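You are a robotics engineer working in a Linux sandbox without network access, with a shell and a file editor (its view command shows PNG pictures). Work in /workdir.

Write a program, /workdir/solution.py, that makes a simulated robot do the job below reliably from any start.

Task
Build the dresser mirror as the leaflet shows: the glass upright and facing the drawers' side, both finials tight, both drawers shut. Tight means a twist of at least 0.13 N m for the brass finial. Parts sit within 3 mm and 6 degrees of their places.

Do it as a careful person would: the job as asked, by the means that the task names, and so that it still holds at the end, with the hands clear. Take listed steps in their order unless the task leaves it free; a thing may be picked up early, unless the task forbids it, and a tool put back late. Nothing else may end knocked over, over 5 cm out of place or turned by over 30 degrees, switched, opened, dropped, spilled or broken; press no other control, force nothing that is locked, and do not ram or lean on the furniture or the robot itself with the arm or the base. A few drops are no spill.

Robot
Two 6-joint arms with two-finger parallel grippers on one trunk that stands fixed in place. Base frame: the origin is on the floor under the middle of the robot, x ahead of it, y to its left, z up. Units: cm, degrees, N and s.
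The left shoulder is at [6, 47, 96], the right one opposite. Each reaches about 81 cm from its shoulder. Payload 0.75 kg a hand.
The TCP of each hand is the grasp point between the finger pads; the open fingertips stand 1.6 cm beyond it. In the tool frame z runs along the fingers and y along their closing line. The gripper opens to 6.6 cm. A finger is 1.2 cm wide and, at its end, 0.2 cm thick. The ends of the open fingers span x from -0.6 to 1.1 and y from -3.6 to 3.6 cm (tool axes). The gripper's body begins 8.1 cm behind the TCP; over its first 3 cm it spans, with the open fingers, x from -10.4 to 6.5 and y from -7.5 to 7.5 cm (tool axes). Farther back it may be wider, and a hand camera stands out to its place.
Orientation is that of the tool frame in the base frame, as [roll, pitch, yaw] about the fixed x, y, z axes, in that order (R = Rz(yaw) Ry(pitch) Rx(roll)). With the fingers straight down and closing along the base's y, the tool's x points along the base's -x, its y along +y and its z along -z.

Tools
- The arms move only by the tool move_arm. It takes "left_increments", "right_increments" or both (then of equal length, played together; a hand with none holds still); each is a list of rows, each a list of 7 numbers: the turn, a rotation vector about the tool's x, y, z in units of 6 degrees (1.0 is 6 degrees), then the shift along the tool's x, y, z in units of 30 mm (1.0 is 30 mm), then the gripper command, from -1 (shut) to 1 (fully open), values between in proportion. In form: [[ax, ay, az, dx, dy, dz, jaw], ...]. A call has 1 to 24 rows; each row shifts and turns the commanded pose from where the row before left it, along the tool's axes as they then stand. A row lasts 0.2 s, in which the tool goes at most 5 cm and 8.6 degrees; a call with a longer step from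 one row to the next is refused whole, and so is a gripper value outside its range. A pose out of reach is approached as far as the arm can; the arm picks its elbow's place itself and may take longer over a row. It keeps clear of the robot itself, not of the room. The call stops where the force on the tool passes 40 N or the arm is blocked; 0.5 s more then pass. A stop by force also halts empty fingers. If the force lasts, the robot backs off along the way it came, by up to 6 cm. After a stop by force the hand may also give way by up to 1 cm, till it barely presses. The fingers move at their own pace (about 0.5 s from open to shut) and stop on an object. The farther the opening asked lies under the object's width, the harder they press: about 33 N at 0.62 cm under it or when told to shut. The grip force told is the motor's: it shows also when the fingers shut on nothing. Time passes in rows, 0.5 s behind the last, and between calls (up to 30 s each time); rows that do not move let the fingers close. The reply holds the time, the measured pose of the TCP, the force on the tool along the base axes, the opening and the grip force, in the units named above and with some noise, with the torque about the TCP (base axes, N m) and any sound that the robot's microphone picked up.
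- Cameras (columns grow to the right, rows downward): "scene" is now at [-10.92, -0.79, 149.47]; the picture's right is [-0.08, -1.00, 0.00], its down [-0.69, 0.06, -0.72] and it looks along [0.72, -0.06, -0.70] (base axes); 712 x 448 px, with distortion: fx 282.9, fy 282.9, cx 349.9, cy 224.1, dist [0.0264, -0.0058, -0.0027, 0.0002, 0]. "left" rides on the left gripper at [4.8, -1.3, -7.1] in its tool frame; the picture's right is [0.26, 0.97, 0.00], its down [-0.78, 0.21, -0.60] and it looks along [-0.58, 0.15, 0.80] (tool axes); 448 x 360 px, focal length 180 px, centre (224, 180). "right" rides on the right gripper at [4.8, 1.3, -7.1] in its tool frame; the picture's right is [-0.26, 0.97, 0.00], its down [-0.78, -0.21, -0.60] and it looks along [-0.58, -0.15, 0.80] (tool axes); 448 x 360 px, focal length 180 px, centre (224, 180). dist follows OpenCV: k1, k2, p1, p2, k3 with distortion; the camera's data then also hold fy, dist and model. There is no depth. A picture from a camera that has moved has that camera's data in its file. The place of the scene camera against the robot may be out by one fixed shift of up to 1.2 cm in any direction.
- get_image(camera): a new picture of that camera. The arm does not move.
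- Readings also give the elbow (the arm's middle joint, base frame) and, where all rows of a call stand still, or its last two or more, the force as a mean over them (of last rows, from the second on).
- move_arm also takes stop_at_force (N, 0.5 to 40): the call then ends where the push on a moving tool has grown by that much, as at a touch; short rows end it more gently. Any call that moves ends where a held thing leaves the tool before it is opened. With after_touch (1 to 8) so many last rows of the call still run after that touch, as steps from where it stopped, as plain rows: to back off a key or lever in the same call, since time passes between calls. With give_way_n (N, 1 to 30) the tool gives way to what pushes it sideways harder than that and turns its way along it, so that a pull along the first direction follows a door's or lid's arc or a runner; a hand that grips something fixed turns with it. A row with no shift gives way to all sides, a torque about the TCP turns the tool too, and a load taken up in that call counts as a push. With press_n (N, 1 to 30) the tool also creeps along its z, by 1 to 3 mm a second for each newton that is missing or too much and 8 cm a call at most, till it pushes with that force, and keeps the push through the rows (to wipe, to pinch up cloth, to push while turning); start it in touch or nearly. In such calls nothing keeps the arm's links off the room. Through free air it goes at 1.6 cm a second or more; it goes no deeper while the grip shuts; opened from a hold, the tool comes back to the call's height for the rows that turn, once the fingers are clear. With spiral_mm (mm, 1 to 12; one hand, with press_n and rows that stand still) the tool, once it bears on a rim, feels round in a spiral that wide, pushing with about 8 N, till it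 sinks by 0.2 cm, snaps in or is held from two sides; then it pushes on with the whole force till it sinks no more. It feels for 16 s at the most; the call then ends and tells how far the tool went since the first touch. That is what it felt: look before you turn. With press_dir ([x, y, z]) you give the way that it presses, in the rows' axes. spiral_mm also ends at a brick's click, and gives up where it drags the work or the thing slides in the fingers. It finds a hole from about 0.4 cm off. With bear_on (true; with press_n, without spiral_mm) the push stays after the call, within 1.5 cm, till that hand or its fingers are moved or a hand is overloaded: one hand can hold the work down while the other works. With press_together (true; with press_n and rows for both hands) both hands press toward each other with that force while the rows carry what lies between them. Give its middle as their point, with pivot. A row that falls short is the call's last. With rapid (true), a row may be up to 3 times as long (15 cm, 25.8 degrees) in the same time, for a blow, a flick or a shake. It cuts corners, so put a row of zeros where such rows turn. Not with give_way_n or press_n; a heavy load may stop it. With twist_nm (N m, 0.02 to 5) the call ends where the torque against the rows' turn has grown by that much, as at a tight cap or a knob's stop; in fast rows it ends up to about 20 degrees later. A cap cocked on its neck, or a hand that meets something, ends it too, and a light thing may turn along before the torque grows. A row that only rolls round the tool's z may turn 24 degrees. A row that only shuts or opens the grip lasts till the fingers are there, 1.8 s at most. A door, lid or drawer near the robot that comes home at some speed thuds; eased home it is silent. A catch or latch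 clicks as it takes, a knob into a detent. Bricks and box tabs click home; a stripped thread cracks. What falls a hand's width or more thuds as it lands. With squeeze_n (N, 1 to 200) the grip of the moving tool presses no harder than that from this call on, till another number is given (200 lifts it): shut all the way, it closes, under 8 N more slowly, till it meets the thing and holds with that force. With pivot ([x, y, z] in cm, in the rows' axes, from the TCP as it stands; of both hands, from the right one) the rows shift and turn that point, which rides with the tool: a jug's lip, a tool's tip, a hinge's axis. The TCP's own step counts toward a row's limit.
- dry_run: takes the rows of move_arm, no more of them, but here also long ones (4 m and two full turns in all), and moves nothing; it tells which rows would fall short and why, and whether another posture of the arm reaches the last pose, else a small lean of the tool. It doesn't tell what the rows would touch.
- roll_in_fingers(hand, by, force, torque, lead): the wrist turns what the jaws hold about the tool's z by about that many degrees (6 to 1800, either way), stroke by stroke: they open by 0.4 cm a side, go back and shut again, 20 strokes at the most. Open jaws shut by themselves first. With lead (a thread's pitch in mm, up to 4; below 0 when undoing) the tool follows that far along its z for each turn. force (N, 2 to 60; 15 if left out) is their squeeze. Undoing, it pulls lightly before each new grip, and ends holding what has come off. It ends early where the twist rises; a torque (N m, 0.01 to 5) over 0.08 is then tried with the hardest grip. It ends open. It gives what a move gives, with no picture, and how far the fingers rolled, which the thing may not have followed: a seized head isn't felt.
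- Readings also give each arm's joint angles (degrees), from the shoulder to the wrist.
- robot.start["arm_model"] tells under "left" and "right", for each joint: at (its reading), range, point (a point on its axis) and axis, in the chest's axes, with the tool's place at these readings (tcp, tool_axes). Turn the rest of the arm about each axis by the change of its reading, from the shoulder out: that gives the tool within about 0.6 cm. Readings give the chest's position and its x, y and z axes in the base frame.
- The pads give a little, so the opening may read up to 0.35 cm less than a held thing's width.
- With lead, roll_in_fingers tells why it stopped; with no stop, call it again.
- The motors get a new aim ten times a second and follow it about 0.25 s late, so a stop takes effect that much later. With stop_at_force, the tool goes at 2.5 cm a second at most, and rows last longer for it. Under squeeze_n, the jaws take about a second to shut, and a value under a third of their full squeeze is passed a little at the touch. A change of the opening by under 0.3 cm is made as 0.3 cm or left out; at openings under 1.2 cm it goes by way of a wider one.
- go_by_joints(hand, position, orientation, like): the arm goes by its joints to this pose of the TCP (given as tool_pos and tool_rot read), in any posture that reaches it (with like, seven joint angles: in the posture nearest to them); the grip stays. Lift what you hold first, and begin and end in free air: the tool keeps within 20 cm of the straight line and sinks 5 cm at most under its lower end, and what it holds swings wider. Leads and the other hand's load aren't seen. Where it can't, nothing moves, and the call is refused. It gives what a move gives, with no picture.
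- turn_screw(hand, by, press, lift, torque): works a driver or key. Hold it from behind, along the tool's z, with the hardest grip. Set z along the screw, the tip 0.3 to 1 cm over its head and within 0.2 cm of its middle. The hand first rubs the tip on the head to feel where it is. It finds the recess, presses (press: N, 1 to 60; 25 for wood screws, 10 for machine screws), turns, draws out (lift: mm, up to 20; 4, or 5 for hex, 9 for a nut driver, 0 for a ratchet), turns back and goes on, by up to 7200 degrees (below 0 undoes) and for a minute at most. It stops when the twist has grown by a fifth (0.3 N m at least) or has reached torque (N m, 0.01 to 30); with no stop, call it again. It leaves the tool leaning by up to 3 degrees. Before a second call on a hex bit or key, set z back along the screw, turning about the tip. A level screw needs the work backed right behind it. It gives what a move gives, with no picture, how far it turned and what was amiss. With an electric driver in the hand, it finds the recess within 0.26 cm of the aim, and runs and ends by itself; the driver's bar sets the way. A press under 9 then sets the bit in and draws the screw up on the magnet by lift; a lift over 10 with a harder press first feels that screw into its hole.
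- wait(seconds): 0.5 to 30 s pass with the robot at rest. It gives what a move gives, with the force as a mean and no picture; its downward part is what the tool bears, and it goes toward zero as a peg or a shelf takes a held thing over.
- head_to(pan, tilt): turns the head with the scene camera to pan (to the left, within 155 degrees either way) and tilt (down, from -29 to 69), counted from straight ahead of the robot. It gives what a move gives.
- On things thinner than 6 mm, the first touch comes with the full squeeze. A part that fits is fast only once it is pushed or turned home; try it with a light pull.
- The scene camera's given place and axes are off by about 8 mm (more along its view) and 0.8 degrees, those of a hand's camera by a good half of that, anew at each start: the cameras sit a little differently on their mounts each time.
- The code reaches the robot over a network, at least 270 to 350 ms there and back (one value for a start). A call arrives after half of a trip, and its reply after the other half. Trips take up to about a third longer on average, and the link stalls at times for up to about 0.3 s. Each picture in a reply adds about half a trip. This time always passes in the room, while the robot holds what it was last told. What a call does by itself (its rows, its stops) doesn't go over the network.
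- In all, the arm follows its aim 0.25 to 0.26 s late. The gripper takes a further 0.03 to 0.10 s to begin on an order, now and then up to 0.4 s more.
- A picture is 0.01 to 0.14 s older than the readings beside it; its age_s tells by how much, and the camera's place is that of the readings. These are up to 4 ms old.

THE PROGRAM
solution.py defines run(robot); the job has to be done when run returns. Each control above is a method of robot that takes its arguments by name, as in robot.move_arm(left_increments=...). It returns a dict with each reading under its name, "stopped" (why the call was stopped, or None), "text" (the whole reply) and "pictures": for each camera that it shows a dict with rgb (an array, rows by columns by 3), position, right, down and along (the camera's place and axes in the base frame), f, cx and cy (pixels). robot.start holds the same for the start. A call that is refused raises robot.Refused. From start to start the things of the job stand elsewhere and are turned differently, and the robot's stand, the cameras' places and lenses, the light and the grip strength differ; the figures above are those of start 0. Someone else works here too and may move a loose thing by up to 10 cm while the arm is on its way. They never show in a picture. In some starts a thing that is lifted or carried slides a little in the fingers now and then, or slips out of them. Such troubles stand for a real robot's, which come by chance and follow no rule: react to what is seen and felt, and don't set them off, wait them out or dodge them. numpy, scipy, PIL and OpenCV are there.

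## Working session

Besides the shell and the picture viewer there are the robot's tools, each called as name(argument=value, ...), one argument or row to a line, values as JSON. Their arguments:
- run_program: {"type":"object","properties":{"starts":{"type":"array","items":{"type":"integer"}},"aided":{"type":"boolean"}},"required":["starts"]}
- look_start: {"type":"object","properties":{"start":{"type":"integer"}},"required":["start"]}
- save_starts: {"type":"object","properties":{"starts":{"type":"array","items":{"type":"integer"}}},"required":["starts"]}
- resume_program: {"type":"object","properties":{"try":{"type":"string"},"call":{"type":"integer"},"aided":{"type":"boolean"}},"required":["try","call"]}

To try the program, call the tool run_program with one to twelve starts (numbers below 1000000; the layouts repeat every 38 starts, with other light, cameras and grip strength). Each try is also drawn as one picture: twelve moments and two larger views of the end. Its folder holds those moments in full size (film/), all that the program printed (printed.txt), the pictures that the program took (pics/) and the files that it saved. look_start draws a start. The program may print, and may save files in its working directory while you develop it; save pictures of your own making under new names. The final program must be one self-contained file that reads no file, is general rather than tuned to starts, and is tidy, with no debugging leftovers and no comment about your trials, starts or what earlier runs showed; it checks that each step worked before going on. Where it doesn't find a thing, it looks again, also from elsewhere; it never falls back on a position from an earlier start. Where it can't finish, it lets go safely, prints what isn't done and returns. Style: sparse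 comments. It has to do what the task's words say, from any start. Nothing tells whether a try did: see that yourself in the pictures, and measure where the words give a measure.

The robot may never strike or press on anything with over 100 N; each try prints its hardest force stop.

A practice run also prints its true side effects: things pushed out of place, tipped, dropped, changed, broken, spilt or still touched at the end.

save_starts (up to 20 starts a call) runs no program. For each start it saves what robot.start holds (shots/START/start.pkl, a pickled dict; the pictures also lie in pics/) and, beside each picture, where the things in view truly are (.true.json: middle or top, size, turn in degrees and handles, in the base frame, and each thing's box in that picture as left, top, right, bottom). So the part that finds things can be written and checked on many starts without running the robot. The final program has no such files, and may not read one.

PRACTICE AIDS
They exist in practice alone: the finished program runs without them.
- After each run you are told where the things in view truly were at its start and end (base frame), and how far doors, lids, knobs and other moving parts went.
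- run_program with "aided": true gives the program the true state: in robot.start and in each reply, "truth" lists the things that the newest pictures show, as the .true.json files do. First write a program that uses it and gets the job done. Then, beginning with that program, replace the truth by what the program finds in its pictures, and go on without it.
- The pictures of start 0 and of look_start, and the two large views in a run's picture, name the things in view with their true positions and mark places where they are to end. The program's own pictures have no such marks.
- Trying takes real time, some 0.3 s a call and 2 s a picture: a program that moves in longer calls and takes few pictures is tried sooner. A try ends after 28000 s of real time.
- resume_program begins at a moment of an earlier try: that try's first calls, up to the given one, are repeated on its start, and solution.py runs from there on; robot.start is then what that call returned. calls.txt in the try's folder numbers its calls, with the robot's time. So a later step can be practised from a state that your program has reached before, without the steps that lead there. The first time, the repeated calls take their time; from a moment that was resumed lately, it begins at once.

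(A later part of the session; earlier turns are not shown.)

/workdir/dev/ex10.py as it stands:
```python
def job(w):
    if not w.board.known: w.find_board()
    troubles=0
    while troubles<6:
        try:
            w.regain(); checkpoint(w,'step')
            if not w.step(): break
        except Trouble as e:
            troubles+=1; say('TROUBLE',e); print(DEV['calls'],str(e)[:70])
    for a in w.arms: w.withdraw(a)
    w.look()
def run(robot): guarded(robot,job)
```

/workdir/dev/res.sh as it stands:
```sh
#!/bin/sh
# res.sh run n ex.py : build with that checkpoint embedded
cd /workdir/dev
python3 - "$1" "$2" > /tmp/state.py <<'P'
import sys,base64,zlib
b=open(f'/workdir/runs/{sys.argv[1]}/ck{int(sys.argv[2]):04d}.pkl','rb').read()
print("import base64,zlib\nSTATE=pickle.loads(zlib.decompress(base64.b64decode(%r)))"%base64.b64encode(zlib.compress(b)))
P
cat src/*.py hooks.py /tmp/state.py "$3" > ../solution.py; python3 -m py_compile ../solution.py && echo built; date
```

```bash
cd /workdir/dev; cat src/k_grasp.py src/m_skills.py src/n_plinth.py
```

```text
# ---------------------------------------------------------------- choosing grasps

PAD_X, STAND_OFF, LIFT, FINIAL_HEADINGS = 0.3, 5.0, 4.0, 18
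# tool: the hand's pose on the held part; pick: its pose while the fingers shut; pinch: a point of the tool
Grasp = collections.namedtuple("Grasp", "tool pick pinch width opening cost")


def grasps_about(point, closing, width, cost=0.0, depth=1.1, slack=2.4, angles=range(0, 360, 15), lean=0, pad=PAD_X):
    """Grasps that pinch at a point from all round the closing line."""
    base = pose(frame(-Z, np.cross(closing, -Z)) if abs(closing[2]) < 0.5 else frame(Y, np.cross(closing, Y)), point)
    pinch = np.array([pad, 0, depth])
    return [Grasp(*[base @ turn(Y, angle * DEG) @ turn(X, a * DEG) @ turn(Z, flip) @ shift(*-pinch) for a in (0, lean)],
                  pinch, width, min(width + slack + abs(lean) / 20, FULL_OPENING), cost)
            for angle in angles for flip in (0, math.pi)]


def grasp_set(kind, *families):
    """The grasps whose way in is not blocked by the part itself, as a Grasp of arrays."""
    grasps = Grasp(*map(np.array, zip(*itertools.chain(*families))))
    if kind is None:
        return grasps
    hands = hand_boxes(grasps.pick[:, None] @ shifts(np.outer((0, -1.5, -3, -STAND_OFF), Z)), grasps.opening[:, None])
    return nth(grasps, clearance(hands, boxes_of(SHAPES[kind])).min(1) > 0.3)


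def nth(grasps, i):
    return Grasp(*[a[i] for a in grasps])


GRASPS = {
    "plinth": grasp_set(None, *[
        grasps_about((s * x, y, PLINTH_TOP - 0.3), closing, width, abs(angle) / 20, 1.4, 1.1, (angle,), pad=0.25)
        for s in BOTH for x, y, closing, width in ((10.36, MORTISE_Y, X, 1.68), (MORTISE_X, 3.56, Y, 3.28))
        for angle in (0, -7, 7, -14, 14, -20, 20)]),
    "upright": grasp_set("upright", *[grasps_about((0, 0, z), Y, 2.0, abs(z - 6) / 10 + depth / 2, depth)
                                      for z in (4.5, 7, 10, 13.5) for depth in (0.5, 1.15)],
                         grasps_about((0, 0, 6), X, 2.2, 0.8, 1.15)),
    "mirror": grasp_set("mirror", *[
        grasps_about((x, 0, 13.0), Y, 1.28, abs(x) / 5 + abs(lean) / 7, 0.9, angles=range(-60, 61, 10), lean=lean)
        for x in (-3, 0, 3) for lean in (0, -8, 8, -16, 16, -24, 24)]),
    "rail": grasp_set("rail", grasps_about((0, 0, 2.45), Y, 1.16, 0, 0.9, angles=range(0, 360, 10)),
                      *[grasps_about((s * 6.5, 0, 0.75), Y, 2.4, 2, 1.45) for s in BOTH]),
    "drawer": grasp_set("drawer", *[grasps_about((s * 2.54, y, 2.1), X, 0.4, y / 3, 1.0, 1.8)
                                    for s in BOTH for y in (2.0, 2.6, 3.4)],
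                        grasps_about((0, 2.8, 2.0), X, 5.48, 4, 0.8)),
    "finial": grasp_set("finial", grasps_about((0, 0, FINIAL_BELT), Y, 2.4, 0, 0.5, angles=(0,)),
                        *[grasps_about((0, 0, FINIAL_BELT), Y, 2.4, cost, depth, slack, range(30, 150, 15))
                          for cost, depth, slack in ((0, 1.1, 2.2), (1, 1.3, 1.1))]),
}
# Open fingertips on a drawer's front, astride its knob.
PUSHES = grasp_set(None, grasps_about((0, -0.6, 1.7), X, 0, 0, 1.85, 3.2, range(35, 70, 10)))


def grasp_costs(arm, tools, openings, ways, fixed):
    """Cost of each grasp along each way of a part (ways x stages x 4 x 4); the hand is open at the last stage."""
    costs = np.full((len(ways), len(tools)), np.inf)
    i, j = np.nonzero(np.einsum("wk,gk->wg", ways[:, -1, 2, :3], tools[:, :3, 2]) < 0.1)
    stages = [(k, 0) for k in range(ways.shape[1])][::-1] + [(-1, STAND_OFF / 2)]
    q = np.zeros((0, len(i), 6))
    for k, back in stages:
        step = inverse(arm.side, ways[i, k] @ tools[j] @ shift(z=-back))
        q = np.concatenate([q, step[None]])
        ok = np.isfinite(strain(step)) & (np.abs(step - q[0]).max(1) < 1.2)
        i, j, q = i[ok], j[ok], q[:, ok]
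    if len(i):
        room = clearance(arm_boxes(arm.side, q[0], openings[j]), fixed, 1.0)
        i, j, q, room = i[room > 0.1], j[room > 0.1], q[:, room > 0.1], room[room > 0.1]
    if len(i):
        on_the_way = clearance(arm_boxes(arm.side, q[1:], openings[j]), fixed, 1.0).min(0)
        costs[i, j] = np.where(on_the_way > 0.2, strain(q).mean(0) + strain(q).max(0) + 2 - room - on_the_way, np.inf)
    return costs


def lowered(poses):
    """Ways that come down on the poses from above."""
    return np.stack([shift(z=LIFT) @ poses, poses], axis=1)


def alike(part, T):
    """Poses that look the same as T, as far as the grasps tell them apart."""
    if part.kind == "finial" and abs(T[2, 2]) < 0.7:
        return pose(frame(T[:3, 2], Z), T[:3, 3]) @ spins(2, np.radians([0, -9, 9, -18, 18]))
    count = {"finial": FINIAL_HEADINGS, "rail": 2}.get(part.kind, 1)
    return T @ spins(2, np.arange(count) * 2 * math.pi / count)


def free_spots(world, part, keep_off=(), count=300):
    """Resting poses for a part on the board or the table, well clear of everything else."""
    B, rng, rests = world.board.pose(), world.rng, RESTS[part.kind]
    usual = {"upright": [0, 1], "finial": [0, 1]}.get(part.kind, [0])
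    rests = rests[usual + [(rests[:, 2, :3] @ part.pose()[2, :3]).argmax()] * (part.kind != "mirror")]
    states = rng.uniform((-58, -19, 0, -math.pi), (58, 20, 0, math.pi), (40 * count, 4))
    states[::2, :2] = apply(inv(B), rng.uniform((30, -22, 0), (54, 22, 0), (20 * count, 3)))[:, :2]
    states[:, 2] = level(world, part, states)
    poses = ground_poses(states) @ rests[rng.integers(len(rests), size=len(states))]
    outline = apply(poses, list(itertools.product(*zip(part.shape.low, part.shape.high))))
    footprint = states[:, None, :3] + (outline - states[:, None, :3]) * (0.6 if part.kind == "upright" else 1)
    even = np.all([level(world, part, footprint + d) == states[:, 2:3] for d in (X, -X, Y, -Y)], axis=(0, 2))
    poses = B @ poses[even & (outline[..., 1].min(1) > TABLE_SPAN[2] + 1.5)]
    poses = poses[np.linalg.norm(poses[:, None, :2, 3] - SHOULDER[:2] * [(1, 1), (1, -1)], axis=2).min(1) < 62]
    floor = apply(poses, part.shape.corners)[..., 2].min(1)
    things, halves = joined([world.obstacles(but=[part]), *keep_off])
    tops = things[:, 2, 3] + (np.abs(things[:, 2, :3]) * halves).sum(1)
    room = np.zeros(len(poses))
    for height in np.unique(floor.round()):
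        here = floor.round() == height
        above = tops > floor[here].max() + 0.4
        room[here] = clearance(moved(poses[here], part.boxes), (things[above], halves[above]), 3.0)
    return poses[room > 2.2][:count]


def plan_carry(world, part, ways, keep_off=()):
    """First carry on the cheapest route that brings a part along one of the ways.

    Returns the arm, the grasp, the part's pose that the grasp refers to, and either the number of the way or a
    pose to lay the part down in for a new grasp. With keep_off, the part is only cleared away from those boxes.
    """
    grasps, fixed = GRASPS[part.kind], world.obstacles(but=[part])

    def costs(tools, along, among):
        return np.array([grasp_costs(arm, tools, grasps.opening, along, among) for arm in world.arms])

    starts = alike(part, part.pose())
    take = costs(grasps.pick, lowered(starts), fixed) + grasps.cost + part.failures[:, None]
    give = costs(grasps.tool, ways, world.obstacles(but=world.parts) if keep_off else fixed)
    total, spots = take.min(1) + give.min(1), None
    for count, good_enough in ((300, 6), (1200, 14)):
        if total.min() < good_enough and (spots is not None or not keep_off):
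            break
        places = free_spots(world, part, keep_off, count)
        lay = costs(grasps.tool, lowered(places), fixed)
        again = lay + grasps.cost
        onward = give.min(1)
        for _ in range(3):
            rest = np.minimum((again + onward[:, None]).min((0, 2)), 100) + 4
            onward = np.minimum(give.min(1), (lay + rest[:, None]).min(1))
        relayed = take.min(1) + (lay + rest[:, None]).min(1)
        if keep_off and spots is None or relayed.min() < total.min():
            total, spots = relayed, places[(lay + rest[:, None]).argmin(1)]
    if total.min() > (200 if keep_off else 90):
        say('noplan', part.kind, part.middle(), 'take %.1f give %.1f' % (take.min(), give.min()))
        raise Trouble(f"no grasp brings the {part.kind} to its place")
    a, g = np.unravel_index(total.argmin(), total.shape)
    target = int(give[a, :, g].argmin()) if spots is None else spots[a, g]
    say('plan', part.kind, world.arms[a].name, g, 'cost %.1f' % total.min(), 'take %.1f' % take[a, :, g].min(), 'spot %s' % target[:3, 3] if spots is not None else 'direct')
    return world.arms[a], g, starts[take[a, :, g].argmin()], target


# ---------------------------------------------------------------- looking, taking and laying down

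SURVEY_SPOTS = [((-17, -1), (19, -1)), ((-22, 9), (24, -9)), ((-3, 0), (30, 8)), ((-35, -5), (42, -5))]


class Handler(World):
    def go(self, arm, q):
        arm.follow(arm.paced(route(arm, q, self.obstacles(arm))))
        arm.adrift = np.abs(q - arm.angles()).max() > 1.5 * DEG

    def angles_for(self, arm, T):
        """Joint angles for a tool pose, checked for reach and for room round the hand's body and the arm."""
        q = inverse(arm.side, T)
        if np.isnan(q).any():
            raise Trouble(f"the {arm.name} arm cannot reach that far")
        poses, halves = arm_boxes(arm.side, q, 0)
        if clearance((poses[-6:], halves[-6:]), self.obstacles(arm)) < -0.4:
            raise Trouble(f"the {arm.name} arm has no room")
        return q

    def go_to_pose(self, arm, T):
        self.go(arm, self.angles_for(arm, T))

    def withdraw(self, arm):
        if travel(arm.angles(), REST) > 6:
            self.go(arm, REST)

    def approach(self, arm, T, direction, stroke=1.6, gain=0.8):
        q = self.angles_for(arm, T)
        arm.approach(q, direction, stroke)
        arm.learn(q, gain)

    def look(self, arm=None):
        """Takes a picture in and marks the parts that it does not bear out."""
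        for hand in self.arms:
            if hand.held and not hand.holds():
                raise Trouble(f"the {hand.held.kind} has slipped from the fingers")
            if hand.held:
                self.unsettle(hand.held, 0.1)
        picture = self.shoot(arm)
        picture.support = self.absorb(picture)
        for part, support in picture.support.items():
            if support.amount > 25 and not 0.45 < support.share < 0.65:
                part.doubted = support.share < 0.5
        return picture

    def sits_well(self, arm):
        """Looks whether the held part lies between the pads about as planned."""
        part, grasp = arm.held, arm.grasp
        support = self.look(arm).support[part]
        off = apply(part.mean @ grasp.tool, grasp.pinch) - grasp.pinch
        say('  sits', np.round(off, 2), support)
        return support.share > 0.55 and (part.kind != "finial" or norm(off) < 0.7)

    def watch(self, arm, points, distance, slope=65, unlike=()):
        """Brings an empty hand's camera to bear on the points."""
        arm.jaw = FULL_OPENING
        self.go(arm, viewpoint(arm, np.array(points), distance, self.obstacles(arm), slope, unlike))

    def nearest_arm(self, point):
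        return self.arms[int(point[1] < 0)]

    def find_board(self):
        for arm in self.arms:
            self.fit(self.shoot(arm), list(arm.fingers.values()))
            self.withdraw(arm)
        for pan, tilt in ((0, 46), (20, 46), (-20, 46), (0, 35), (0, 58)):
            self.call("head_to", pan=pan, tilt=tilt)
            if find_board(self, self.shoot()):
                return
        raise Trouble("the project board is not in sight")

    def survey(self):
        """Finds all parts that are not known: first round where they were last, then from new places each round."""
        last = [apply(inv(self.board.pose()), p.middle())[:2] for p in self.parts if p.seen and not p.known]
        for spots in [(spot, spot) for spot in last] + SURVEY_SPOTS:
            missing = [p for p in self.parts if not p.known]
            if not missing:
                return
            viewers = []
            for arm, (x, y) in zip(self.arms, spots):
                points = apply(self.board.pose(), [(x + a, y + b, 2) for a in (-8, 8) for b in (-6, 6)])
                if spots[0] is spots[1] and arm is not self.nearest_arm(points.mean(0)):
                    self.withdraw(arm)
                else:
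                    viewers.append((arm, points))
            for arm, points in viewers:
                self.watch(arm, points, 27, 75)
            pictures = [self.look()] + [self.look(arm) for arm, _ in viewers]
            for share, part in itertools.product((0.84, 0.68), missing):
                if not part.known:
                    find(self, part, pictures, share=share)

    def confirm(self, arm, part):
        """Makes sure by the hand's camera that a part still lies as planned."""
        before, middle = part.pose(), part.middle()
        picture = self.look(arm)
        if picture.support[part].share < 0.58 and not part.fitted:
            find(self, part, [picture], middle)
        turned = gap(before, part.pose())[3:]
        if not part.known or norm(part.middle() - middle) > 1.5 or norm(turned) > 20 * DEG:
            raise Trouble(f"the {part.kind} is not where it was")

    def reach_for(self, arm, part, grasp, stand_off, near):
        """Brings the open fingers round the part, checking by sight on the way."""
        def tool(back):
            return part.pose() @ grasp.pick @ shift(z=-back)

        def error(back):
            return apply(inv(tool(back)) @ arm.pose(), grasp.pinch) - grasp.pinch

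        tolerance = np.array([0.12 if part is self.plinth else 0.25, (grasp.opening - grasp.width) / 8, 0.35])
        self.withdraw(self.other(arm))
        arm.jaw = grasp.opening
        self.go_to_pose(arm, tool(stand_off if np.isfinite(strain(inverse(arm.side, tool(stand_off)))) else near))
        self.confirm(arm, part)
        for attempt in range(5):
            self.approach(arm, tool(near), tool(0)[:3, 2], gain=2 / (attempt + 2.3))
            if not attempt:
                self.confirm(arm, part)
            if norm(error(near) / tolerance) < 1:
                break
        say('  near', np.round(error(near), 2))
        arm.follow(arm.line(tool(0), 0.5, start=tool(near)), keep_lead=True)
        say('  reached', np.round(error(0), 2))
        if part is not self.plinth and norm(error(0) / (0.35, 2 * tolerance[1], 0.35)) > 1:
            arm.learn(inverse(arm.side, tool(0)), 0.8)
            self.approach(arm, tool(0), tool(0)[:3, 2], 2.5)

    def take(self, arm, part, g):
        grasp = nth(GRASPS[part.kind], g)
        stand_off, near = (3.2, 1.3) if part is self.plinth else (STAND_OFF, 2.2)
        self.reach_for(arm, part, grasp, stand_off, near)
        arm.set_jaw(0)
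        lean = norm(gap(grasp.tool, grasp.pick)[3:])
        if not -0.6 < arm.opening - grasp.width < 0.3 + 3 * lean or arm.opening < 0.12:
            self.let_go(arm, grasp.opening, near)
            part.failures[self.arms.index(arm), g] += 1
            self.unsettle(part, 1)
            raise Trouble(f"the fingers missed the {part.kind}")
        # The pads square the part up and centre it between them.
        actual, closing = inv(part.pose()) @ arm.pose(), grasp.tool[:3, 1]
        pinch = apply(actual, grasp.pinch)
        pinch -= closing * ((pinch - apply(grasp.tool, grasp.pinch)) @ closing)
        swing = np.cross(actual[:3, 1], closing)
        at_pinch = pose(rot(swing / np.sinc(norm(swing) / math.pi)) @ actual[:3, :3], pinch)
        part.reset(arm.joints, shift(*grasp.pinch) @ inv(at_pinch), spread6((0.15, 0.06, 0.15), (1.5, 2.5, 1.2)), at_pinch)
        arm.held, arm.grasp, part.fitted = part, grasp, False

    def let_go(self, arm, opening, back=STAND_OFF):
        arm.held = None
        arm.set_jaw(opening)
        for way in (back, back / 2):
            T = arm.pose() @ shift(z=-way)
            if np.isfinite(inverse(arm.side, T)).all():
                return arm.follow(arm.line(T))

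    def come_to_rest(self, part, doubt=FLAT):
        """Takes the part to lie flat below where it is."""
        T, rests = inv(self.board.pose()) @ part.pose(), RESTS[part.kind]
        rest = rests[(rests[:, 2, :3] @ T[2, :3]).argmax()]
        middle, R = apply(T, part.centre), T[:3, :3] @ rest[:3, :3].T
        height = 0 if part is self.plinth else level(self, part, middle)
        T = ground_poses(np.array([*middle[:2], height, math.atan2(R[1, 0] - R[0, 1], R[0, 0] + R[1, 1])])) @ rest
        part.reset(self.board, T, doubt, inv(T) @ shift(*apply(T, part.centre)))

    def lay_down(self, arm, T):
        part, on_board = arm.held, inv(self.board.pose()) @ T

        def tool(height):
            return shift(z=height) @ self.board.pose() @ on_board @ inv(part.mean)

        self.go_to_pose(arm, tool(LIFT))
        self.look(arm)
        self.approach(arm, tool(0.7), -Z)
        arm.follow(arm.line(tool(-0.05), 0.2, start=tool(0.7)), keep_lead=True)
        if not arm.holds():
            raise Trouble(f"the {part.kind} has slipped from the fingers")
        self.come_to_rest(part)
        self.let_go(arm, arm.grasp.opening)
        self.look(arm)

    def put_away(self, arm):
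        """Lays the held part down at the nearest spot that suits the grasp."""
        part, opening = arm.held, np.array([arm.grasp.opening])
        for count in (300, 1500):
            spots = free_spots(self, part, count=count)
            costs = grasp_costs(arm, inv(part.mean)[None], opening, lowered(spots), self.obstacles(but=[part]))[:, 0]
            if np.isfinite(costs).any():
                return self.lay_down(arm, spots[(costs + np.linalg.norm(spots[:, :3, 3] - part.middle(), axis=1) / 25).argmin()])
        raise Trouble(f"there is no room to lay the {part.kind} down")

    def bring(self, part, ways, keep_off=()):
        """Picks a part up, with a change of grasp if need be; returns the arm and the way that it can go."""
        for _ in range(4):
            arm, g, T, target = plan_carry(self, part, ways, keep_off)
            part.turn_over(T)
            self.take(arm, part, g)
            picked = arm.pose()
            arm.follow(arm.line(shift(z=LIFT) @ picked))
            if not self.sits_well(arm):
                arm.follow(arm.line(shift(z=0.2) @ picked, 0.6))
                self.come_to_rest(part, ASKEW)
                part.doubted = True
                part.failures[self.arms.index(arm), g] += 1
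                self.let_go(arm, arm.grasp.opening)
                raise Trouble(f"the {part.kind} sits badly in the fingers")
            if isinstance(target, int):
                return arm, target
            self.lay_down(arm, target)
            if keep_off:
                return None
        raise Trouble(f"the {part.kind} cannot be taken the right way")


# ---------------------------------------------------------------- sliding the plinth within reach of both arms

SMALL = ("rail", "drawer", "finial")


def plinth_state(world):
    T = inv(world.board.pose()) @ world.plinth.pose()
    return np.array([T[0, 3], T[1, 3], 0, heading(T[:3, 0])])


def plinth_hull(world, states):
    """The plinth's box at these states, raised so that the board does not count as in its way."""
    return moved(world.board.pose() @ ground_poses(states), boxes([-11.2, 11.2, -5.2, 5.2, 0.4, PLINTH_TOP]))


def fixtures_and_their_parts(world):
    """Boxes that the plinth has to go round."""
    stay = [p for p in world.known() if p.kind in ("mirror", "upright") and not p.fitted]
    poses, halves = world.board.hull()
    return joined([(poses[1:], halves[1:])] + [p.hull() for p in stay])


def awkwardness(world, states):
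    """Grows with the reach to the uprights, and as the drawers' side turns away, leaves the board or is too near."""
    poses = ground_poses(states)
    tops = apply(world.board.pose() @ poses, [(-MORTISE_X, MORTISE_Y, 0), (MORTISE_X, MORTISE_Y, 0)])
    reach = np.linalg.norm(tops[..., :2] - SHOULDER[:2] * [(1, 1), (1, -1)], axis=-1).max(-1)
    overhang = -16 - apply(poses, [(-11.2, -5.2, 0), (11.2, -5.2, 0)])[..., 1].min(-1)
    return (np.maximum(reach, 51.5) + (wrap(states[..., 3]) / (12 * DEG)) ** 2 + 0.3 * np.maximum(overhang + 0.5, 0) ** 2
            + 0.8 * np.maximum(39.5 - tops[..., 0].min(-1), 0))


def work_spot(world):
    states = np.array([(x, y, 0, a * DEG) for x in np.arange(-15, 25, 0.5) for y in np.arange(-13, 2, 0.5)
                       for a in range(-12, 13, 4)])
    room = clearance(plinth_hull(world, states), fixtures_and_their_parts(world))
    states = states[room > 1.3]
    return states[(awkwardness(world, states) + 0.01 * states[:, 1] - 0.1 * room[room > 1.3]).argmin()]


def plan_slide(world, goal):
    """A way of the plinth's states to goal, the loose parts that lie in it, and an arm and grasp for its first stretch."""
    start, hard, rng = plinth_state(world), fixtures_and_their_parts(world), world.rng
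    loose = [p for p in world.parts if p.known and p.kind in SMALL]
    tight, options = clearance(plinth_hull(world, start), hard), []
    turning = wrap(goal[3] - start[3])
    for n in range(300):
        end = np.array([*goal[:3], start[3] + turning - 2 * math.pi * np.sign(turning) * (n % 2) * (abs(turning) > 2)])
        vias = start + np.sort(rng.random((2, 4)), axis=0) * (end - start) + rng.normal(0, (2.5, 2.5, 0, 0), (2, 4))
        corners = [start, *vias[:min(n // 2, 1 + (n > 100))], end]
        steps = [norm((b - a) * (1, 1, 0, 12)) for a, b in zip(corners, corners[1:])]
        way = np.vstack([np.linspace(a, b, math.ceil(d), endpoint=False)
                         for a, b, d in zip(corners, corners[1:], steps)] + [end])
        hull = plinth_hull(world, way)
        if clearance(hull, hard, 1.2).min() >= min(tight - 0.1, 1.1) and np.abs(way[:, 1]).max() < 13.5:
            hit = [p for p in loose if clearance(hull, p.hull(), 1.5).min() < 1.3]
            options.append((sum(steps) + 2 * len(steps) + 25 * len(hit), way, hit))
    grasps, fixed, plans = GRASPS["plinth"], world.obstacles(but=[world.plinth] + loose), []
    for cost, way, hit in sorted(options, key=lambda o: o[0])[:12]:
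        poses = world.board.pose() @ ground_poses(way)
        tools = poses[:, None] @ grasps.tool
        q = np.array([inverse(arm.side, tools) for arm in world.arms])
        costs = strain(q) + np.array([strain(inverse(arm.side, tools @ shift(z=-3))) for arm in world.arms])
        costs[:, 1:][np.abs(np.diff(q, axis=1)).max(-1) > 1] = np.inf
        for a, arm in enumerate(world.arms):
            ok = np.isfinite(costs[a])
            if ok.any():
                room = clearance(arm_boxes(arm.side, q[a][ok], np.broadcast_to(grasps.opening, ok.shape)[ok]), fixed, 1)
                costs[a][ok] += np.where(room > 0.7, 0, np.inf)
        stretches, first = [], 0
        while first < len(way) - 1:
            worst = np.maximum.accumulate(costs[:, first:], axis=1)
            count = np.isfinite(worst).sum(1)
            if count.max() < 2:
                break
            merit = count - 3 * np.where(np.isfinite(worst), worst, 0).max(1) - 3 * (grasps.cost + world.plinth.failures)
            a, g = np.unravel_index(np.where(count >= count.max() - 3 * (first + count.max() < len(way)), merit, -1e9).argmax(), merit.shape)
            stretches.append((world.arms[a], g, poses[first:first + max(count[a, g], 2)]))
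            first += len(stretches[-1][2]) - 1
        else:
            plans.append((cost + 15 * len(stretches), way, hit, stretches))
    if not plans:
        raise Trouble("the plinth cannot be slid within reach")
    return min(plans, key=lambda p: p[0])[1:]
```

```bash
cd /workdir/dev; cat src/p_build.py
```

```text
# ---------------------------------------------------------------- the job

STUD_TOP = UPRIGHT_LENGTH + STUD
SEATS = {
    "upright": [shift(s * MORTISE_X, MORTISE_Y, PLINTH_TOP) @ turn(Z, (s > 0) * math.pi) for s in (1, -1)],
    "mirror": [shift(0, MORTISE_Y, PLINTH_TOP + GROOVE_END + 0.26 - PIN_Z)],
    "rail": [shift(0, MORTISE_Y, PLINTH_TOP + UPRIGHT_LENGTH)],
    "finial": [shift(s * MORTISE_X, MORTISE_Y, PLINTH_TOP + UPRIGHT_LENGTH + RAIL_BASE) for s in (1, -1)],
    "drawer": [shift(s * DRAWER_X, PLINTH_FRONT, DRAWER_Z) for s in (1, -1)],
}
# Offsets from the seat along the plinth's axes: where a part is first looked at, lined up, and let go.
APPROACHES = {"upright": [(0, 0, 5), (0, 0, 2.5), (0, 0, 0)],
              "mirror": [(0, -3.2, 8.9), (0, 0, 8.5), (0, 0, 0)],
              "rail": [(0, 0, 4.0), (0, 0, 2.85), (0, 0, 0)],
              "finial": [(0, 0, 2.8), (0, 0, 1.75), (0, 0, 0)],
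              "drawer": [(0, -10.5, 1.5), (0, -9.1, 0.18), (0, -3.6, 0.1)]}
# The points of a part that have to meet their counterparts.
MATING = {"upright": [(0, 0, -TENON)], "mirror": [(s * 8.0, 0, PIN_Z) for s in BOTH], "finial": [(0, 0, 0)],
          "rail": [(s * MORTISE_X, 0, 0) for s in BOTH], "drawer": [(0, DRAWER_LENGTH, 1.5)]}


# entry: how far from its seat a part first meets the others; beyond: how far the hand aims past the seat
Fitting = collections.namedtuple("Fitting", "direction tolerance entry beyond seated")
FITS = {"upright": Fitting(-Z, 0.07, TENON, 0.8, 0.2), "mirror": Fitting(-Z, 0.12, 7.78, 0.2, 0.3),
        "rail": Fitting(-Z, 0.09, STUD, 0.3, 0.25), "finial": Fitting(-Z, 0.07, STUD - RAIL_BASE, 0.0, 1.0),
        "drawer": Fitting(Y, 0.12, DRAWER_LENGTH, 0, 0.2)}
# Distance and slope from which the other hand watches.
VIEWS = {"upright": (15, 30), "mirror": (19, 35), "rail": (19, 30), "finial": (13, 15), "drawer": (15, 45)}
STROKE, TIGHT = 320 * DEG, 0.17


def ways_to(part, plinth, seats):
    return np.array([plinth @ shifts(APPROACHES[part.kind]) @ T for seat in seats for T in alike(part, seat)])


class Builder(Handler):
    def place_plinth(self):
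        for _ in range(10):
            goal = work_spot(self)
            if awkwardness(self, plinth_state(self)) < awkwardness(self, goal) + 1.2 + 0.4 * self.plinth.attempts:
                return
            way, hit, stretches = plan_slide(self, goal)
            say('slide', plinth_state(self), goal, [p.kind for p in hit], [(a.name, g, len(p)) for a, g, p in stretches])
            final = self.board.pose() @ ground_poses(goal)
            poses, halves = plinth_hull(self, way)
            keep_off = [(poses[:, 0], np.tile(halves + 1, (len(way), 1))), moved(final, boxes([-15, 15, -22, 13, 0, 5]))]
            hit += [p for p in self.parts if p.kind in SMALL and p.known and p not in hit
                    and clearance(p.hull(), moved(final, boxes([-13.5, 13.5, -19, 12, 0, 5]))) < 0.5]
            for part in hit:
                self.bring(part, ways_to(part, final, SEATS[part.kind]), keep_off)
            if not hit:
                self.slide(*stretches[0])
        raise Trouble("the plinth does not come within reach")

    def slide(self, arm, g, poses):
        """Drags the plinth by the wall of a mortise."""
        plinth = self.plinth
        self.take(arm, plinth, g)
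        plinth.attempts += 1
        start = arm.pose()
        path = inverse(arm.side, shift(z=-0.1) @ poses @ inv(poses[0]) @ start)
        if np.isnan(path).any():
            raise Trouble("the plinth cannot be dragged that far")
        for piece in np.array_split(path, math.ceil(len(path) / 9)):
            arm.follow(arm.paced(np.vstack([arm.angles(), piece]), 1.0, 4.0))
            self.unsettle(plinth, 1)
            self.look(arm)
        # The plinth trails the hand, so the hand goes on by what is missing.
        missing = np.clip(gap(plinth.pose(), poses[-1]), -spread6((1, 1, 0), (0, 0, 5)), spread6((1, 1, 0), (0, 0, 5)))
        beyond = inverse(arm.side, nudged(plinth.pose(), missing) @ inv(plinth.pose()) @ forward(arm.side, path[-1]))
        if np.isfinite(beyond).all():
            arm.follow(arm.paced([path[-1], beyond], 0.5, 2))
        self.come_to_rest(plinth)
        self.let_go(arm, arm.grasp.opening, 3.0)
        self.look(arm)
        self.look()

    def seat_of(self, part):
        """Where the part belongs, given how the uprights really stand."""
        P = self.plinth.pose()
        T = P @ part.seat
        if part.kind in ("upright", "drawer"):
            return T
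        top = (0, 0, UPRIGHT_LENGTH if part.kind == "mirror" else STUD_TOP)
        planned, real = np.moveaxis([(apply(P @ u.seat, top), apply(u.pose(), top)) for u in self.of_kind("upright")], 1, 0)
        if part.kind == "finial":
            return shift(*(real - planned)[np.linalg.norm(planned - T[:3, 3], axis=1).argmin()] * (1, 1, 0)) @ T
        skewed = wrap(heading(real[1] - real[0]) - heading(planned[1] - planned[0]))
        return nudged(T, np.array([*(real - planned).mean(0)[:2], 0, 0, 0, skewed]))

    def misfit(self, part):
        """How far each mating point is from its place, along the plinth's axes."""
        points = MATING[part.kind]
        return (apply(part.pose(), points) - apply(self.seat_of(part), points)) @ self.plinth.pose()[:3, :3]

    def tool_at(self, arm, offset):
        return shift(*self.plinth.pose()[:3, :3] @ offset) @ self.seat_of(arm.held) @ inv(arm.held.mean)

    def look_twice(self, arm):
        self.look(arm)
        self.look(self.other(arm))
        if self.plinth.doubted:
            raise Trouble("the plinth is not where it was")

    def watch_joint(self, arm, gazes):
        """Brings the other hand's camera to bear on the held part's mating points, from a new direction."""
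        part, helper = arm.held, self.other(arm)
        lined_up = shift(*self.plinth.pose()[:3, :3] @ APPROACHES[part.kind][1]) @ self.seat_of(part)
        points = apply(lined_up, MATING[part.kind])
        own = unit(points.mean(0) - arm.camera.pose()[:3, 3])
        self.watch(helper, [*points, *(points - Z)], *VIEWS[part.kind], [own] + gazes[-2:])
        gazes.append(unit(points.mean(0) - helper.camera.pose()[:3, 3]))
        self.look(helper)

    def present(self, part):
        """Brings a part to the start of its way in; returns the arm."""
        taken = [p.seat[0, 3] for p in self.of_kind(part.kind) if p.fitted and p is not part]
        seats = [T for T in SEATS[part.kind] if all(abs(T[0, 3] - x) > 1 for x in taken)]
        if part.kind == "upright" and part.attempts < 3:
            seats = seats[-1:]
        arm, k = self.bring(part, ways_to(part, self.plinth.pose(), seats))
        part.seat = [T for seat in seats for T in alike(part, seat)][k]
        self.go_to_pose(arm, self.tool_at(arm, APPROACHES[part.kind][0]))
        if not self.sits_well(arm):
            raise Trouble(f"the {part.kind} has shifted in the fingers")
        return arm

    def line_up(self, arm, offset, direction, tolerance):
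        """Brings the held part to an offset from its seat, until both cameras agree that it is there."""
        part = arm.held
        for attempt in range(7):
            self.approach(arm, self.tool_at(arm, offset), self.plinth.pose()[:3, :3] @ direction, gain=2 / (attempt + 2.5))
            if not attempt:
                self.look_twice(arm)
            say('  lined', np.round(self.misfit(part) - offset, 2).tolist())
            if np.linalg.norm((self.misfit(part) - offset) / tolerance, axis=1).max() < 0.8 + 0.1 * attempt:
                return

    def advance(self, arm, start, end, cm, keep_lead=False):
        """Moves the held part from one offset to another, where it may touch, and looks where it has got to."""
        arm.follow(arm.line(self.tool_at(arm, end), cm, start=self.tool_at(arm, start)), keep_lead)
        say('  felt', np.round(self.misfit(arm.held), 2).tolist())
        self.unsettle(self.plinth, 0.2)
        self.unsettle(arm.held, 0.5)
        self.look(self.other(arm))
        self.look(arm)
        say('  misfit', np.round(self.misfit(arm.held), 2).tolist())

    def enter(self, arm):
        """Starts the held part into its place; returns the offset that it has reached."""
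        part, fit, gazes = arm.held, FITS[arm.held.kind], []
        lined_up, direction = np.array(APPROACHES[part.kind][1]), fit.direction
        across = np.eye(3)[direction == 0]
        for attempt, wander in enumerate([(0, 0), (0, 0), (0, 0), (0, 1), (0, -1), (1, 0), (-1, 0)]):
            start = lined_up + 1.2 * fit.tolerance * (wander @ across)
            if attempt:
                arm.follow(arm.line(self.tool_at(arm, start - direction)))
            for fitted in self.parts:
                if fitted.fitted:
                    self.unsettle(fitted, 0.3)
            if attempt < 3 or attempt == 5:
                self.watch_joint(arm, gazes)
            if part.kind == "mirror" and not attempt:
                self.approach(arm, self.tool_at(arm, (0, -2.4, 8.7)), -Z)
                self.look_twice(arm)
            self.line_up(arm, start, direction, np.where(direction == 0, fit.tolerance, 0.3))
            checkpoint(self, 'lined')
            end = start + direction * (-start @ direction - fit.entry + 0.7)
            self.advance(arm, start, end, 0.25, keep_lead=True)
            if (-self.misfit(part) @ direction).max() < fit.entry - 0.3:
                return self.misfit(part).mean(0)
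        raise Trouble(f"the {part.kind} does not go into its place")

    def jostled(self):
        """Allows for a touch of the plinth and of what is fitted to it."""
        self.unsettle(self.plinth, 0.3)
        for part in self.parts:
            if part.fitted:
                self.unsettle(part, 1)

    def release(self, arm):
        """Lets go of a part that sits in its place, and looks how it stays."""
        part = arm.held
        part.attach(self.plinth)
        part.fitted = True
        self.jostled()
        self.let_go(arm, arm.grasp.opening)
        self.look_twice(arm)
        say('  released', deg6(gap(part.seat, part.mean)))

    def lower_into_place(self, part):
        """Upright, mirror, rail and finial: lines the part up, presses it down and lets go."""
        arm, fit = self.present(part), FITS[part.kind]
        reached = self.enter(arm)
        for extra in (0, 0.5, 1):
            end = reached * (1, 1, 0) - Z * (fit.beyond + extra)
            self.advance(arm, reached, end, 0.4)
            reached = self.misfit(part).mean(0)
            if self.misfit(part)[:, 2].max() < fit.seated:
                return self.release(arm)
        raise Trouble(f"the {part.kind} does not go all the way down")

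    def wound_up(self, arm, part):
        """The grasp on a finial from above, with the wrist rolled back for a full stroke."""
        grasp, foot = nth(GRASPS["finial"], 0), pose(None, part.pose()[:3, 3])
        toward = unit(np.cross(Z, SHOULDER * (1, arm.side, 1) - foot[:3, 3]))
        leaning = np.array([foot @ turn(toward, lean * DEG) for lean in range(8)])
        q = inverse(arm.side, shift(z=2.2) @ leaning @ grasp.pick)
        k = (strain(q * (1, 1, 1, 1, 1, 0)) + 0.4 * np.arange(8)).argmin()
        if np.isnan(q[k]).any():
            raise Trouble("the finial is out of reach from above")
        return grasp._replace(pick=inv(part.pose()) @ leaning[k] @ turn(Z, STROKE / 2 - arm.side * q[k, 5]) @ grasp.pick)

    def tighten(self, part):
        """Screws a finial down, stroke by stroke, until it sits on the rail and twice withstands the twist."""
        arm, firm = self.nearest_arm(part.middle()), 0
        self.reach_for(arm, part, self.wound_up(arm, part), STAND_OFF, 2.2)
        for _ in range(14):
            grasp = self.wound_up(arm, part)
            angle, step, torque = (45 * DEG, 4 * DEG, TIGHT + 0.05) if firm else (STROKE, 15 * DEG, TIGHT)
            rolled, stopped = arm.screw(angle, (PAD_X, 0, 0), step, torque)
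            gripped = abs(arm.opening - grasp.width) < 0.3
            say('  screw %.0f' % (rolled / DEG), stopped, 'twist %.2f' % arm.twist, arm.opening, arm.pose()[:3, 3])
            firm = firm + 1 if gripped and (stopped and "twist" in stopped or arm.twist > TIGHT) else 0
            arm.wind_back(-rolled, grasp.opening)
            part.turns += gripped * rolled / (2 * math.pi)
            part.mean = part.mean @ shift(z=-PITCH * gripped * rolled / (2 * math.pi))
            self.jostled()
            self.look(arm)
            say('  finial', np.round(self.misfit(part), 2), part.turns)
            if firm >= 2 and (self.misfit(part)[0, 2] < 0.3 or part.turns > 5):
                return self.let_go(arm, grasp.opening, 3.0)
            if firm >= 3 or part.doubted:
                break
            for attempt in range(3):
                goal = part.pose() @ self.wound_up(arm, part).pick
                self.approach(arm, goal, -Z, gain=0.6)
                if norm(gap(arm.pose(), goal)[:3] / (0.2, 0.2, 0.3)) < 1:
                    break
        self.let_go(arm, grasp.opening, 3.0)
        raise Trouble("the finial does not screw down")

    def put_in(self, part):
        """Slides a drawer in as far as the fingers let it go."""
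        arm = self.present(part)
        reached = self.enter(arm)
        self.advance(arm, reached, APPROACHES["drawer"][2], 0.6)
        if self.misfit(part)[0, 1] < -4.6:
            raise Trouble("the drawer sticks")
        self.release(arm)

    def push_home(self, part):
        out = -self.misfit(part)[0, 1]
        way = self.plinth.pose() @ shifts(np.outer((-out - 3, 0), Y)) @ part.seat
        costs = np.array([grasp_costs(arm, PUSHES.tool, PUSHES.opening, way[None], self.obstacles(but=[part]))[0]
                          for arm in self.arms])
        if not np.isfinite(costs).any():
            raise Trouble("no hand can push the drawer home")
        a, g = np.unravel_index(costs.argmin(), costs.shape)
        arm, push = self.arms[a], nth(PUSHES, g)
        say('push', arm.name, g, costs.min())

        def tool(y):
            return self.plinth.pose() @ shift(y=y) @ part.seat @ push.tool

        self.withdraw(self.other(arm))
        arm.jaw = push.opening
        self.go_to_pose(arm, tool(-out - 3))
        self.confirm(arm, part)
        for beyond in (0.15, 0.35, 0.6, 0.9):
            self.approach(arm, tool(-out - 0.8), self.plinth.pose()[:3, 1])
            arm.follow(arm.line(tool(beyond), 0.3, start=tool(-out - 0.8)))
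            pushed = apply(inv(tool(0)), arm.pose()[:3, 3]) @ push.tool[:3, :3].T
            arm.follow(arm.line(tool(-3)))
            part.reset(self.plinth, shift(y=min(pushed[1], 0)) @ part.seat, spread6((0.1, 0.25, 0.08), 1))
            self.unsettle(self.plinth, 0.5)
            self.look(arm)
            out = -self.misfit(part)[0, 1]
            say('  pushed', pushed, deg6(gap(part.seat, part.mean)))
            if out < 0.12:
                return
        raise Trouble("the drawer does not shut")

    def regain(self):
        """After trouble: empties the hands and finds what is in doubt."""
        for arm in self.arms:
            part = arm.held
            if part is self.plinth or part and not arm.holds():
                self.come_to_rest(part, 3 * FLAT)
                part.doubted = True
                self.let_go(arm, arm.grasp.opening, 3.0)
            elif part:
                self.put_away(arm)
        for part in self.parts:
            if part.doubted and not part.fitted:
                part.known = False
        self.survey()

    def step(self):
        """Does the next thing on the leaflet; returns False when there is none."""
        for kind in ("upright", "mirror", "rail", "finial", "drawer"):
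            left = [p for p in self.of_kind(kind) if not p.done]
            if left:
                break
        else:
            return False
        if not any(p.fitted for p in self.parts):
            self.place_plinth()
        part = min(left, key=lambda p: (not p.fitted, p.attempts, p.middle()[0]))
        part.attempts += 1
        if not part.known:
            raise Trouble(f"the {kind} is not in sight")
        if kind == "drawer":
            if not part.fitted:
                self.put_in(part)
            self.push_home(part)
        else:
            if not part.fitted:
                self.lower_into_place(part)
            if kind == "finial":
                self.tighten(part)
        part.done = True
        return True
```

```bash
cd /workdir/runs; ls | tail -12; for s in 7 31 26 13; do echo == $s; grep -n "CHECKPOINT step\|TROUBLE\|screw\|released" 018_start$s/log.txt | cut -c1-150 | tail -14; done
```

```text
014_start26
015_start1
015_start26
016_start1
016_start26
017_start1
018_start13
018_start2
018_start20
018_start26
018_start31
018_start7
== 7
19:[13] CHECKPOINT step None
193:[163]   released [ 0.09  0.14  0.01 -0.05  0.15  0.16]
194:[163] CHECKPOINT step None
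234:[193]   released [-0.03 -0.03  0.07 -0.12  1.15 -0.54]
235:[193] CHECKPOINT step None
276:[224]   released [-0.13  0.    0.05  0.02  0.41  0.09]
277:[224] CHECKPOINT step None
319:[257]   released [ 0.11  0.06  0.09  0.3   0.38 -0.41]
320:[257] CHECKPOINT step None
373:[297]   released [ 0.05  0.02  0.74  0.49 -0.05 -0.47]
382:[306]   screw 319 None twist 0.03 2.26 [ 39.76  -7.44 101.68]
== 31
43:[28] CHECKPOINT step None
190:[154]   released [-0.04 -0.03  0.08  0.06 -0.17  0.69]
219:[174] CHECKPOINT step None
276:[217]   released [0.1  0.04 0.11 0.07 0.11 0.14]
305:[238] CHECKPOINT step None
349:[272]   released [-0.08 -0.02  0.05 -0.21  0.23 -0.06]
378:[292] CHECKPOINT step None
418:[322]   released [-0.02  0.06  0.08  0.28  0.24  0.23]
447:[342] CHECKPOINT step None
487:[372]   released [-0.   -0.08  0.7  -0.04  1.26 -0.13]
496:[380]   screw 319 None twist 0.08 2.25 [ 39.84  -7.05 101.46]
== 26
96:[67] TROUBLE the fingers missed the finial
97:[67] CHECKPOINT step 183.7
103:[70] TROUBLE the finial is not where it was
104:[70] CHECKPOINT step None
233:[182]   released [ 0.02  0.    0.09  0.15 -0.14  0.44]
234:[182] CHECKPOINT step None
272:[213]   released [-0.02  0.03  0.1  -0.05  0.66  0.84]
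278:[217] CHECKPOINT step None
320:[248]   released [-0.2  -0.09  0.08 -0.29  0.31 -0.56]
321:[248] CHECKPOINT step None
363:[278]   released [ 0.08  0.16  0.09  1.21 -0.24 -0.22]
364:[278] CHECKPOINT step None
419:[319]   released [-0.04 -0.07  0.73  0.06  1.35 -0.19]
428:[328]   screw 319 None twist 0.01 2.27 [ 41.95  -8.84 101.72]
== 13
121:[102]   released [-0.    0.03  0.08  0.    0.02  0.07]
122:[102] CHECKPOINT step None
134:[112] TROUBLE the left arm was stopped in row 5 (left hand): the held thing left the tool
141:[118] CHECKPOINT step None
186:[150]   released [ 0.14  0.04  0.11  0.38 -0.79  1.25]
187:[150] CHECKPOINT step None
236:[185] TROUBLE the mirror does not go all the way down
244:[193] CHECKPOINT step None
287:[225]   released [-0.   -0.06  0.08 -0.57  0.21 -0.3 ]
288:[225] CHECKPOINT step None
328:[255]   released [ 0.09 -0.14  0.05  0.24  0.09  0.52]
329:[255] CHECKPOINT step None
369:[285]   released [-0.03  0.05  0.74 -0.14 -0.17 -0.27]
378:[294]   screw 320 None twist 0.01 2.27 [ 41.52 -13.02 101.8 ]
```

```bash
cd /workdir/dev; ./res.sh 018_start7 257 ex10.py; sed -n 255,259p ../runs/018_start7/calls.txt | cut -c1-200
```

```text
built
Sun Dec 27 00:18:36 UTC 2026
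255 582.4 s move_arm
256 582.8 s get_image
257 583.7 s get_image
258 590.1 s move_arm
259 594.6 s move_arm
```

resume_program(
  try="018_start7",
  call=257,
  aided=true,
)

```text
start 7: the program ran to its end; ended at 1726 s after 517 calls; force stops 0; side effects: none; picture: runs/019_start7/film.png
truly, at the start (base frame, cm): mirror plinth middle [50.3, 12.8, 77.8], turned -157.0 degrees; mirror upright middle [36.5, 39.4, 76.8], turned -70.0 degrees; trinket drawer middle [60.2, 34.3, 76.7], turned 152.0 degrees; mirror upright middle [42.5, 39.4, 76.8], turned -70.0 degrees; trinket drawer middle [37.8, -3.5, 76.7], turned -90.0 degrees; framed mirror middle [58.5, -10.0, 82.0], turned -90.0 degrees; crest rail middle [47.9, -18.8, 76.7], turned 104.0 degrees; brass finial middle [31.5, -9.9, 76.1], turned -53.0 degrees; brass finial middle [32.6, 2.8, 76.1], turned 62.0 degrees; mirror project board middle [47.0, 15.0, 75.2], turned -90.0 degrees
truly, at the end (base frame, cm): mirror plinth middle [38.2, 1.3, 77.8], turned -91.0 degrees; mirror upright middle [39.5, 10.1, 89.1], turned -91.0 degrees; trinket drawer middle [60.2, 34.3, 76.7], turned 152.0 degrees; mirror upright middle [39.3, -7.5, 89.1], turned 89.0 degrees; trinket drawer middle [35.1, -38.5, 75.8], turned -130.0 degrees; framed mirror middle [39.3, 1.4, 89.4], turned -91.0 degrees; crest rail middle [39.3, 1.3, 99.0], turned 89.0 degrees; brass finial middle [39.3, -7.5, 100.2], turned -127.0 degrees; brass finial middle [50.3, -19.5, 76.7], turned -112.0 degrees
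381 the finial does not screw down
459 the finial does not screw down
537 the finial does not screw down
615 the finial does not screw down
693 the finial does not screw down
771 the finial does not screw down
```

```bash
cd /workdir/dev; ./lg 019_start7 295 385 " look \|  mv \|CHECKPOINT" 260
```

```text
[295]   misfit [[-0.18, 0.11, 0.73]]
[296]   jaw r 4.6 -> 4.58 0.0 [ 39.68  -7.67 101.44]
[300]   released [ 0.05  0.06  0.73  0.76  0.03 -0.32]
[307]   near [0.09 0.01 0.12]
[308]   reached [0.06 0.08 0.04]
[309]   screw 320 None twist 0.06 2.26 [ 39.83  -7.49 101.66]
[311]   finial [[-0.    0.04  0.64]] 0.8876581099333155
[314]   screw 319 None twist 0.03 2.26 [ 39.8   -7.55 101.65]
[316]   finial [[-0.    0.03  0.55]] 1.7740899667967125
[319]   screw 319 None twist 0.03 2.26 [ 39.76  -7.53 101.38]
[321]   finial [[-0.02  0.03  0.47]] 2.660678966004973
[322]   anchor moved [-0.03  0.01  0.09  0.11  0.03  0.51]
[324]   screw 319 None twist 0.02 2.26 [ 39.76  -7.53 101.5 ]
[326]   finial [[-0.01  0.05  0.35]] 3.5469686892597565
[329]   screw 319 None twist 0.05 2.28 [ 39.77  -7.5  101.31]
[331]   finial [[-0.01  0.03  0.25]] 4.434023985222639
[332]   anchor moved [-0.02 -0.02  0.16  0.01 -0.02  0.41]
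[334]   screw 320 None twist 0.06 2.26 [ 39.62  -7.39 101.15]
[336]   finial [[0.   0.05 0.14]] 5.32174102129367
[339] move_arm  | stopped in row 21 (right hand): the torque grew by the amount asked; the commanded pose is now the measured one 
[339]   screw 270 stopped in row 21 (right hand): the torque grew by the amount asked; the commanded pose is now the measured one twist -0.17 2.26 [ 39.7   -7.25 101.82]
[341]   finial [[0.01 0.07 0.03]] 6.0727741979775836
[344] move_arm  | stopped in row 4 (right hand): the torque grew by the amount asked; the commanded pose is now the measured one 
[344]   screw 6 stopped in row 4 (right hand): the torque grew by the amount asked; the commanded pose is now the measured one twist -0.27 2.29 [ 39.45  -7.27 101.07]
[346]   finial [[-0.    0.05  0.02]] 6.0905610165637185
[349] move_arm  | stopped in row 4 (right hand): the torque grew by the amount asked; the commanded pose is now the measured one 
[349]   screw 9 stopped in row 4 (right hand): the torque grew by the amount asked; the commanded pose is now the measured one twist -0.21 2.28 [ 39.48  -7.3  101.01]
[351]   finial [[0.01 0.04 0.02]] 6.115560712364681
[354] move_arm  | stopped in row 4 (right hand): the torque grew by the amount asked; the commanded pose is now the measured one 
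[354]   screw 9 stopped in row 4 (right hand): the torque grew by the amount asked; the commanded pose is now the measured one twist -0.23 2.28 [ 39.45  -7.33 101.02]
[356]   finial [[0.02 0.03 0.04]] 6.1410665333507755
[359] move_arm  | stopped in row 4 (right hand): the torque grew by the amount asked; the commanded pose is now the measured one 
[359]   screw 10 stopped in row 4 (right hand): the torque grew by the amount asked; the commanded pose is now the measured one twist -0.22 2.29 [ 39.42  -7.28 101.04]
[361]   finial [[0.02 0.01 0.08]] 6.170128309066444
[364] move_arm  | stopped in row 4 (right hand): the torque grew by the amount asked; the commanded pose is now the measured one 
[364]   screw 11 stopped in row 4 (right hand): the torque grew by the amount asked; the commanded pose is now the measured one twist -0.14 2.28 [ 39.19  -7.32 101.13]
[366]   finial [[0.01 0.03 0.08]] 6.1997633180062195
[369] move_arm  | stopped in row 4 (right hand): the torque grew by the amount asked; the commanded pose is now the measured one 
[369]   screw 13 stopped in row 4 (right hand): the torque grew by the amount asked; the commanded pose is now the measured one twist -0.23 2.29 [ 39.32  -7.32 101.25]
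[371]   finial [[0.02 0.04 0.03]] 6.236815527094268
[374] move_arm  | stopped in row 4 (right hand): the torque grew by the amount asked; the commanded pose is now the measured one 
[374]   screw 12 stopped in row 4 (right hand): the torque grew by the amount asked; the commanded pose is now the measured one twist -0.17 2.28 [ 39.23  -7.26 101.05]
[376]   finial [[0.01 0.04 0.04]] 6.27122819789134
[379]   jaw r 4.8 -> 4.77 0.1 [ 39.24  -7.43 100.88]
[381] TROUBLE the finial does not screw down
[385]   near [-0.06 -0.02 -0.04]
```

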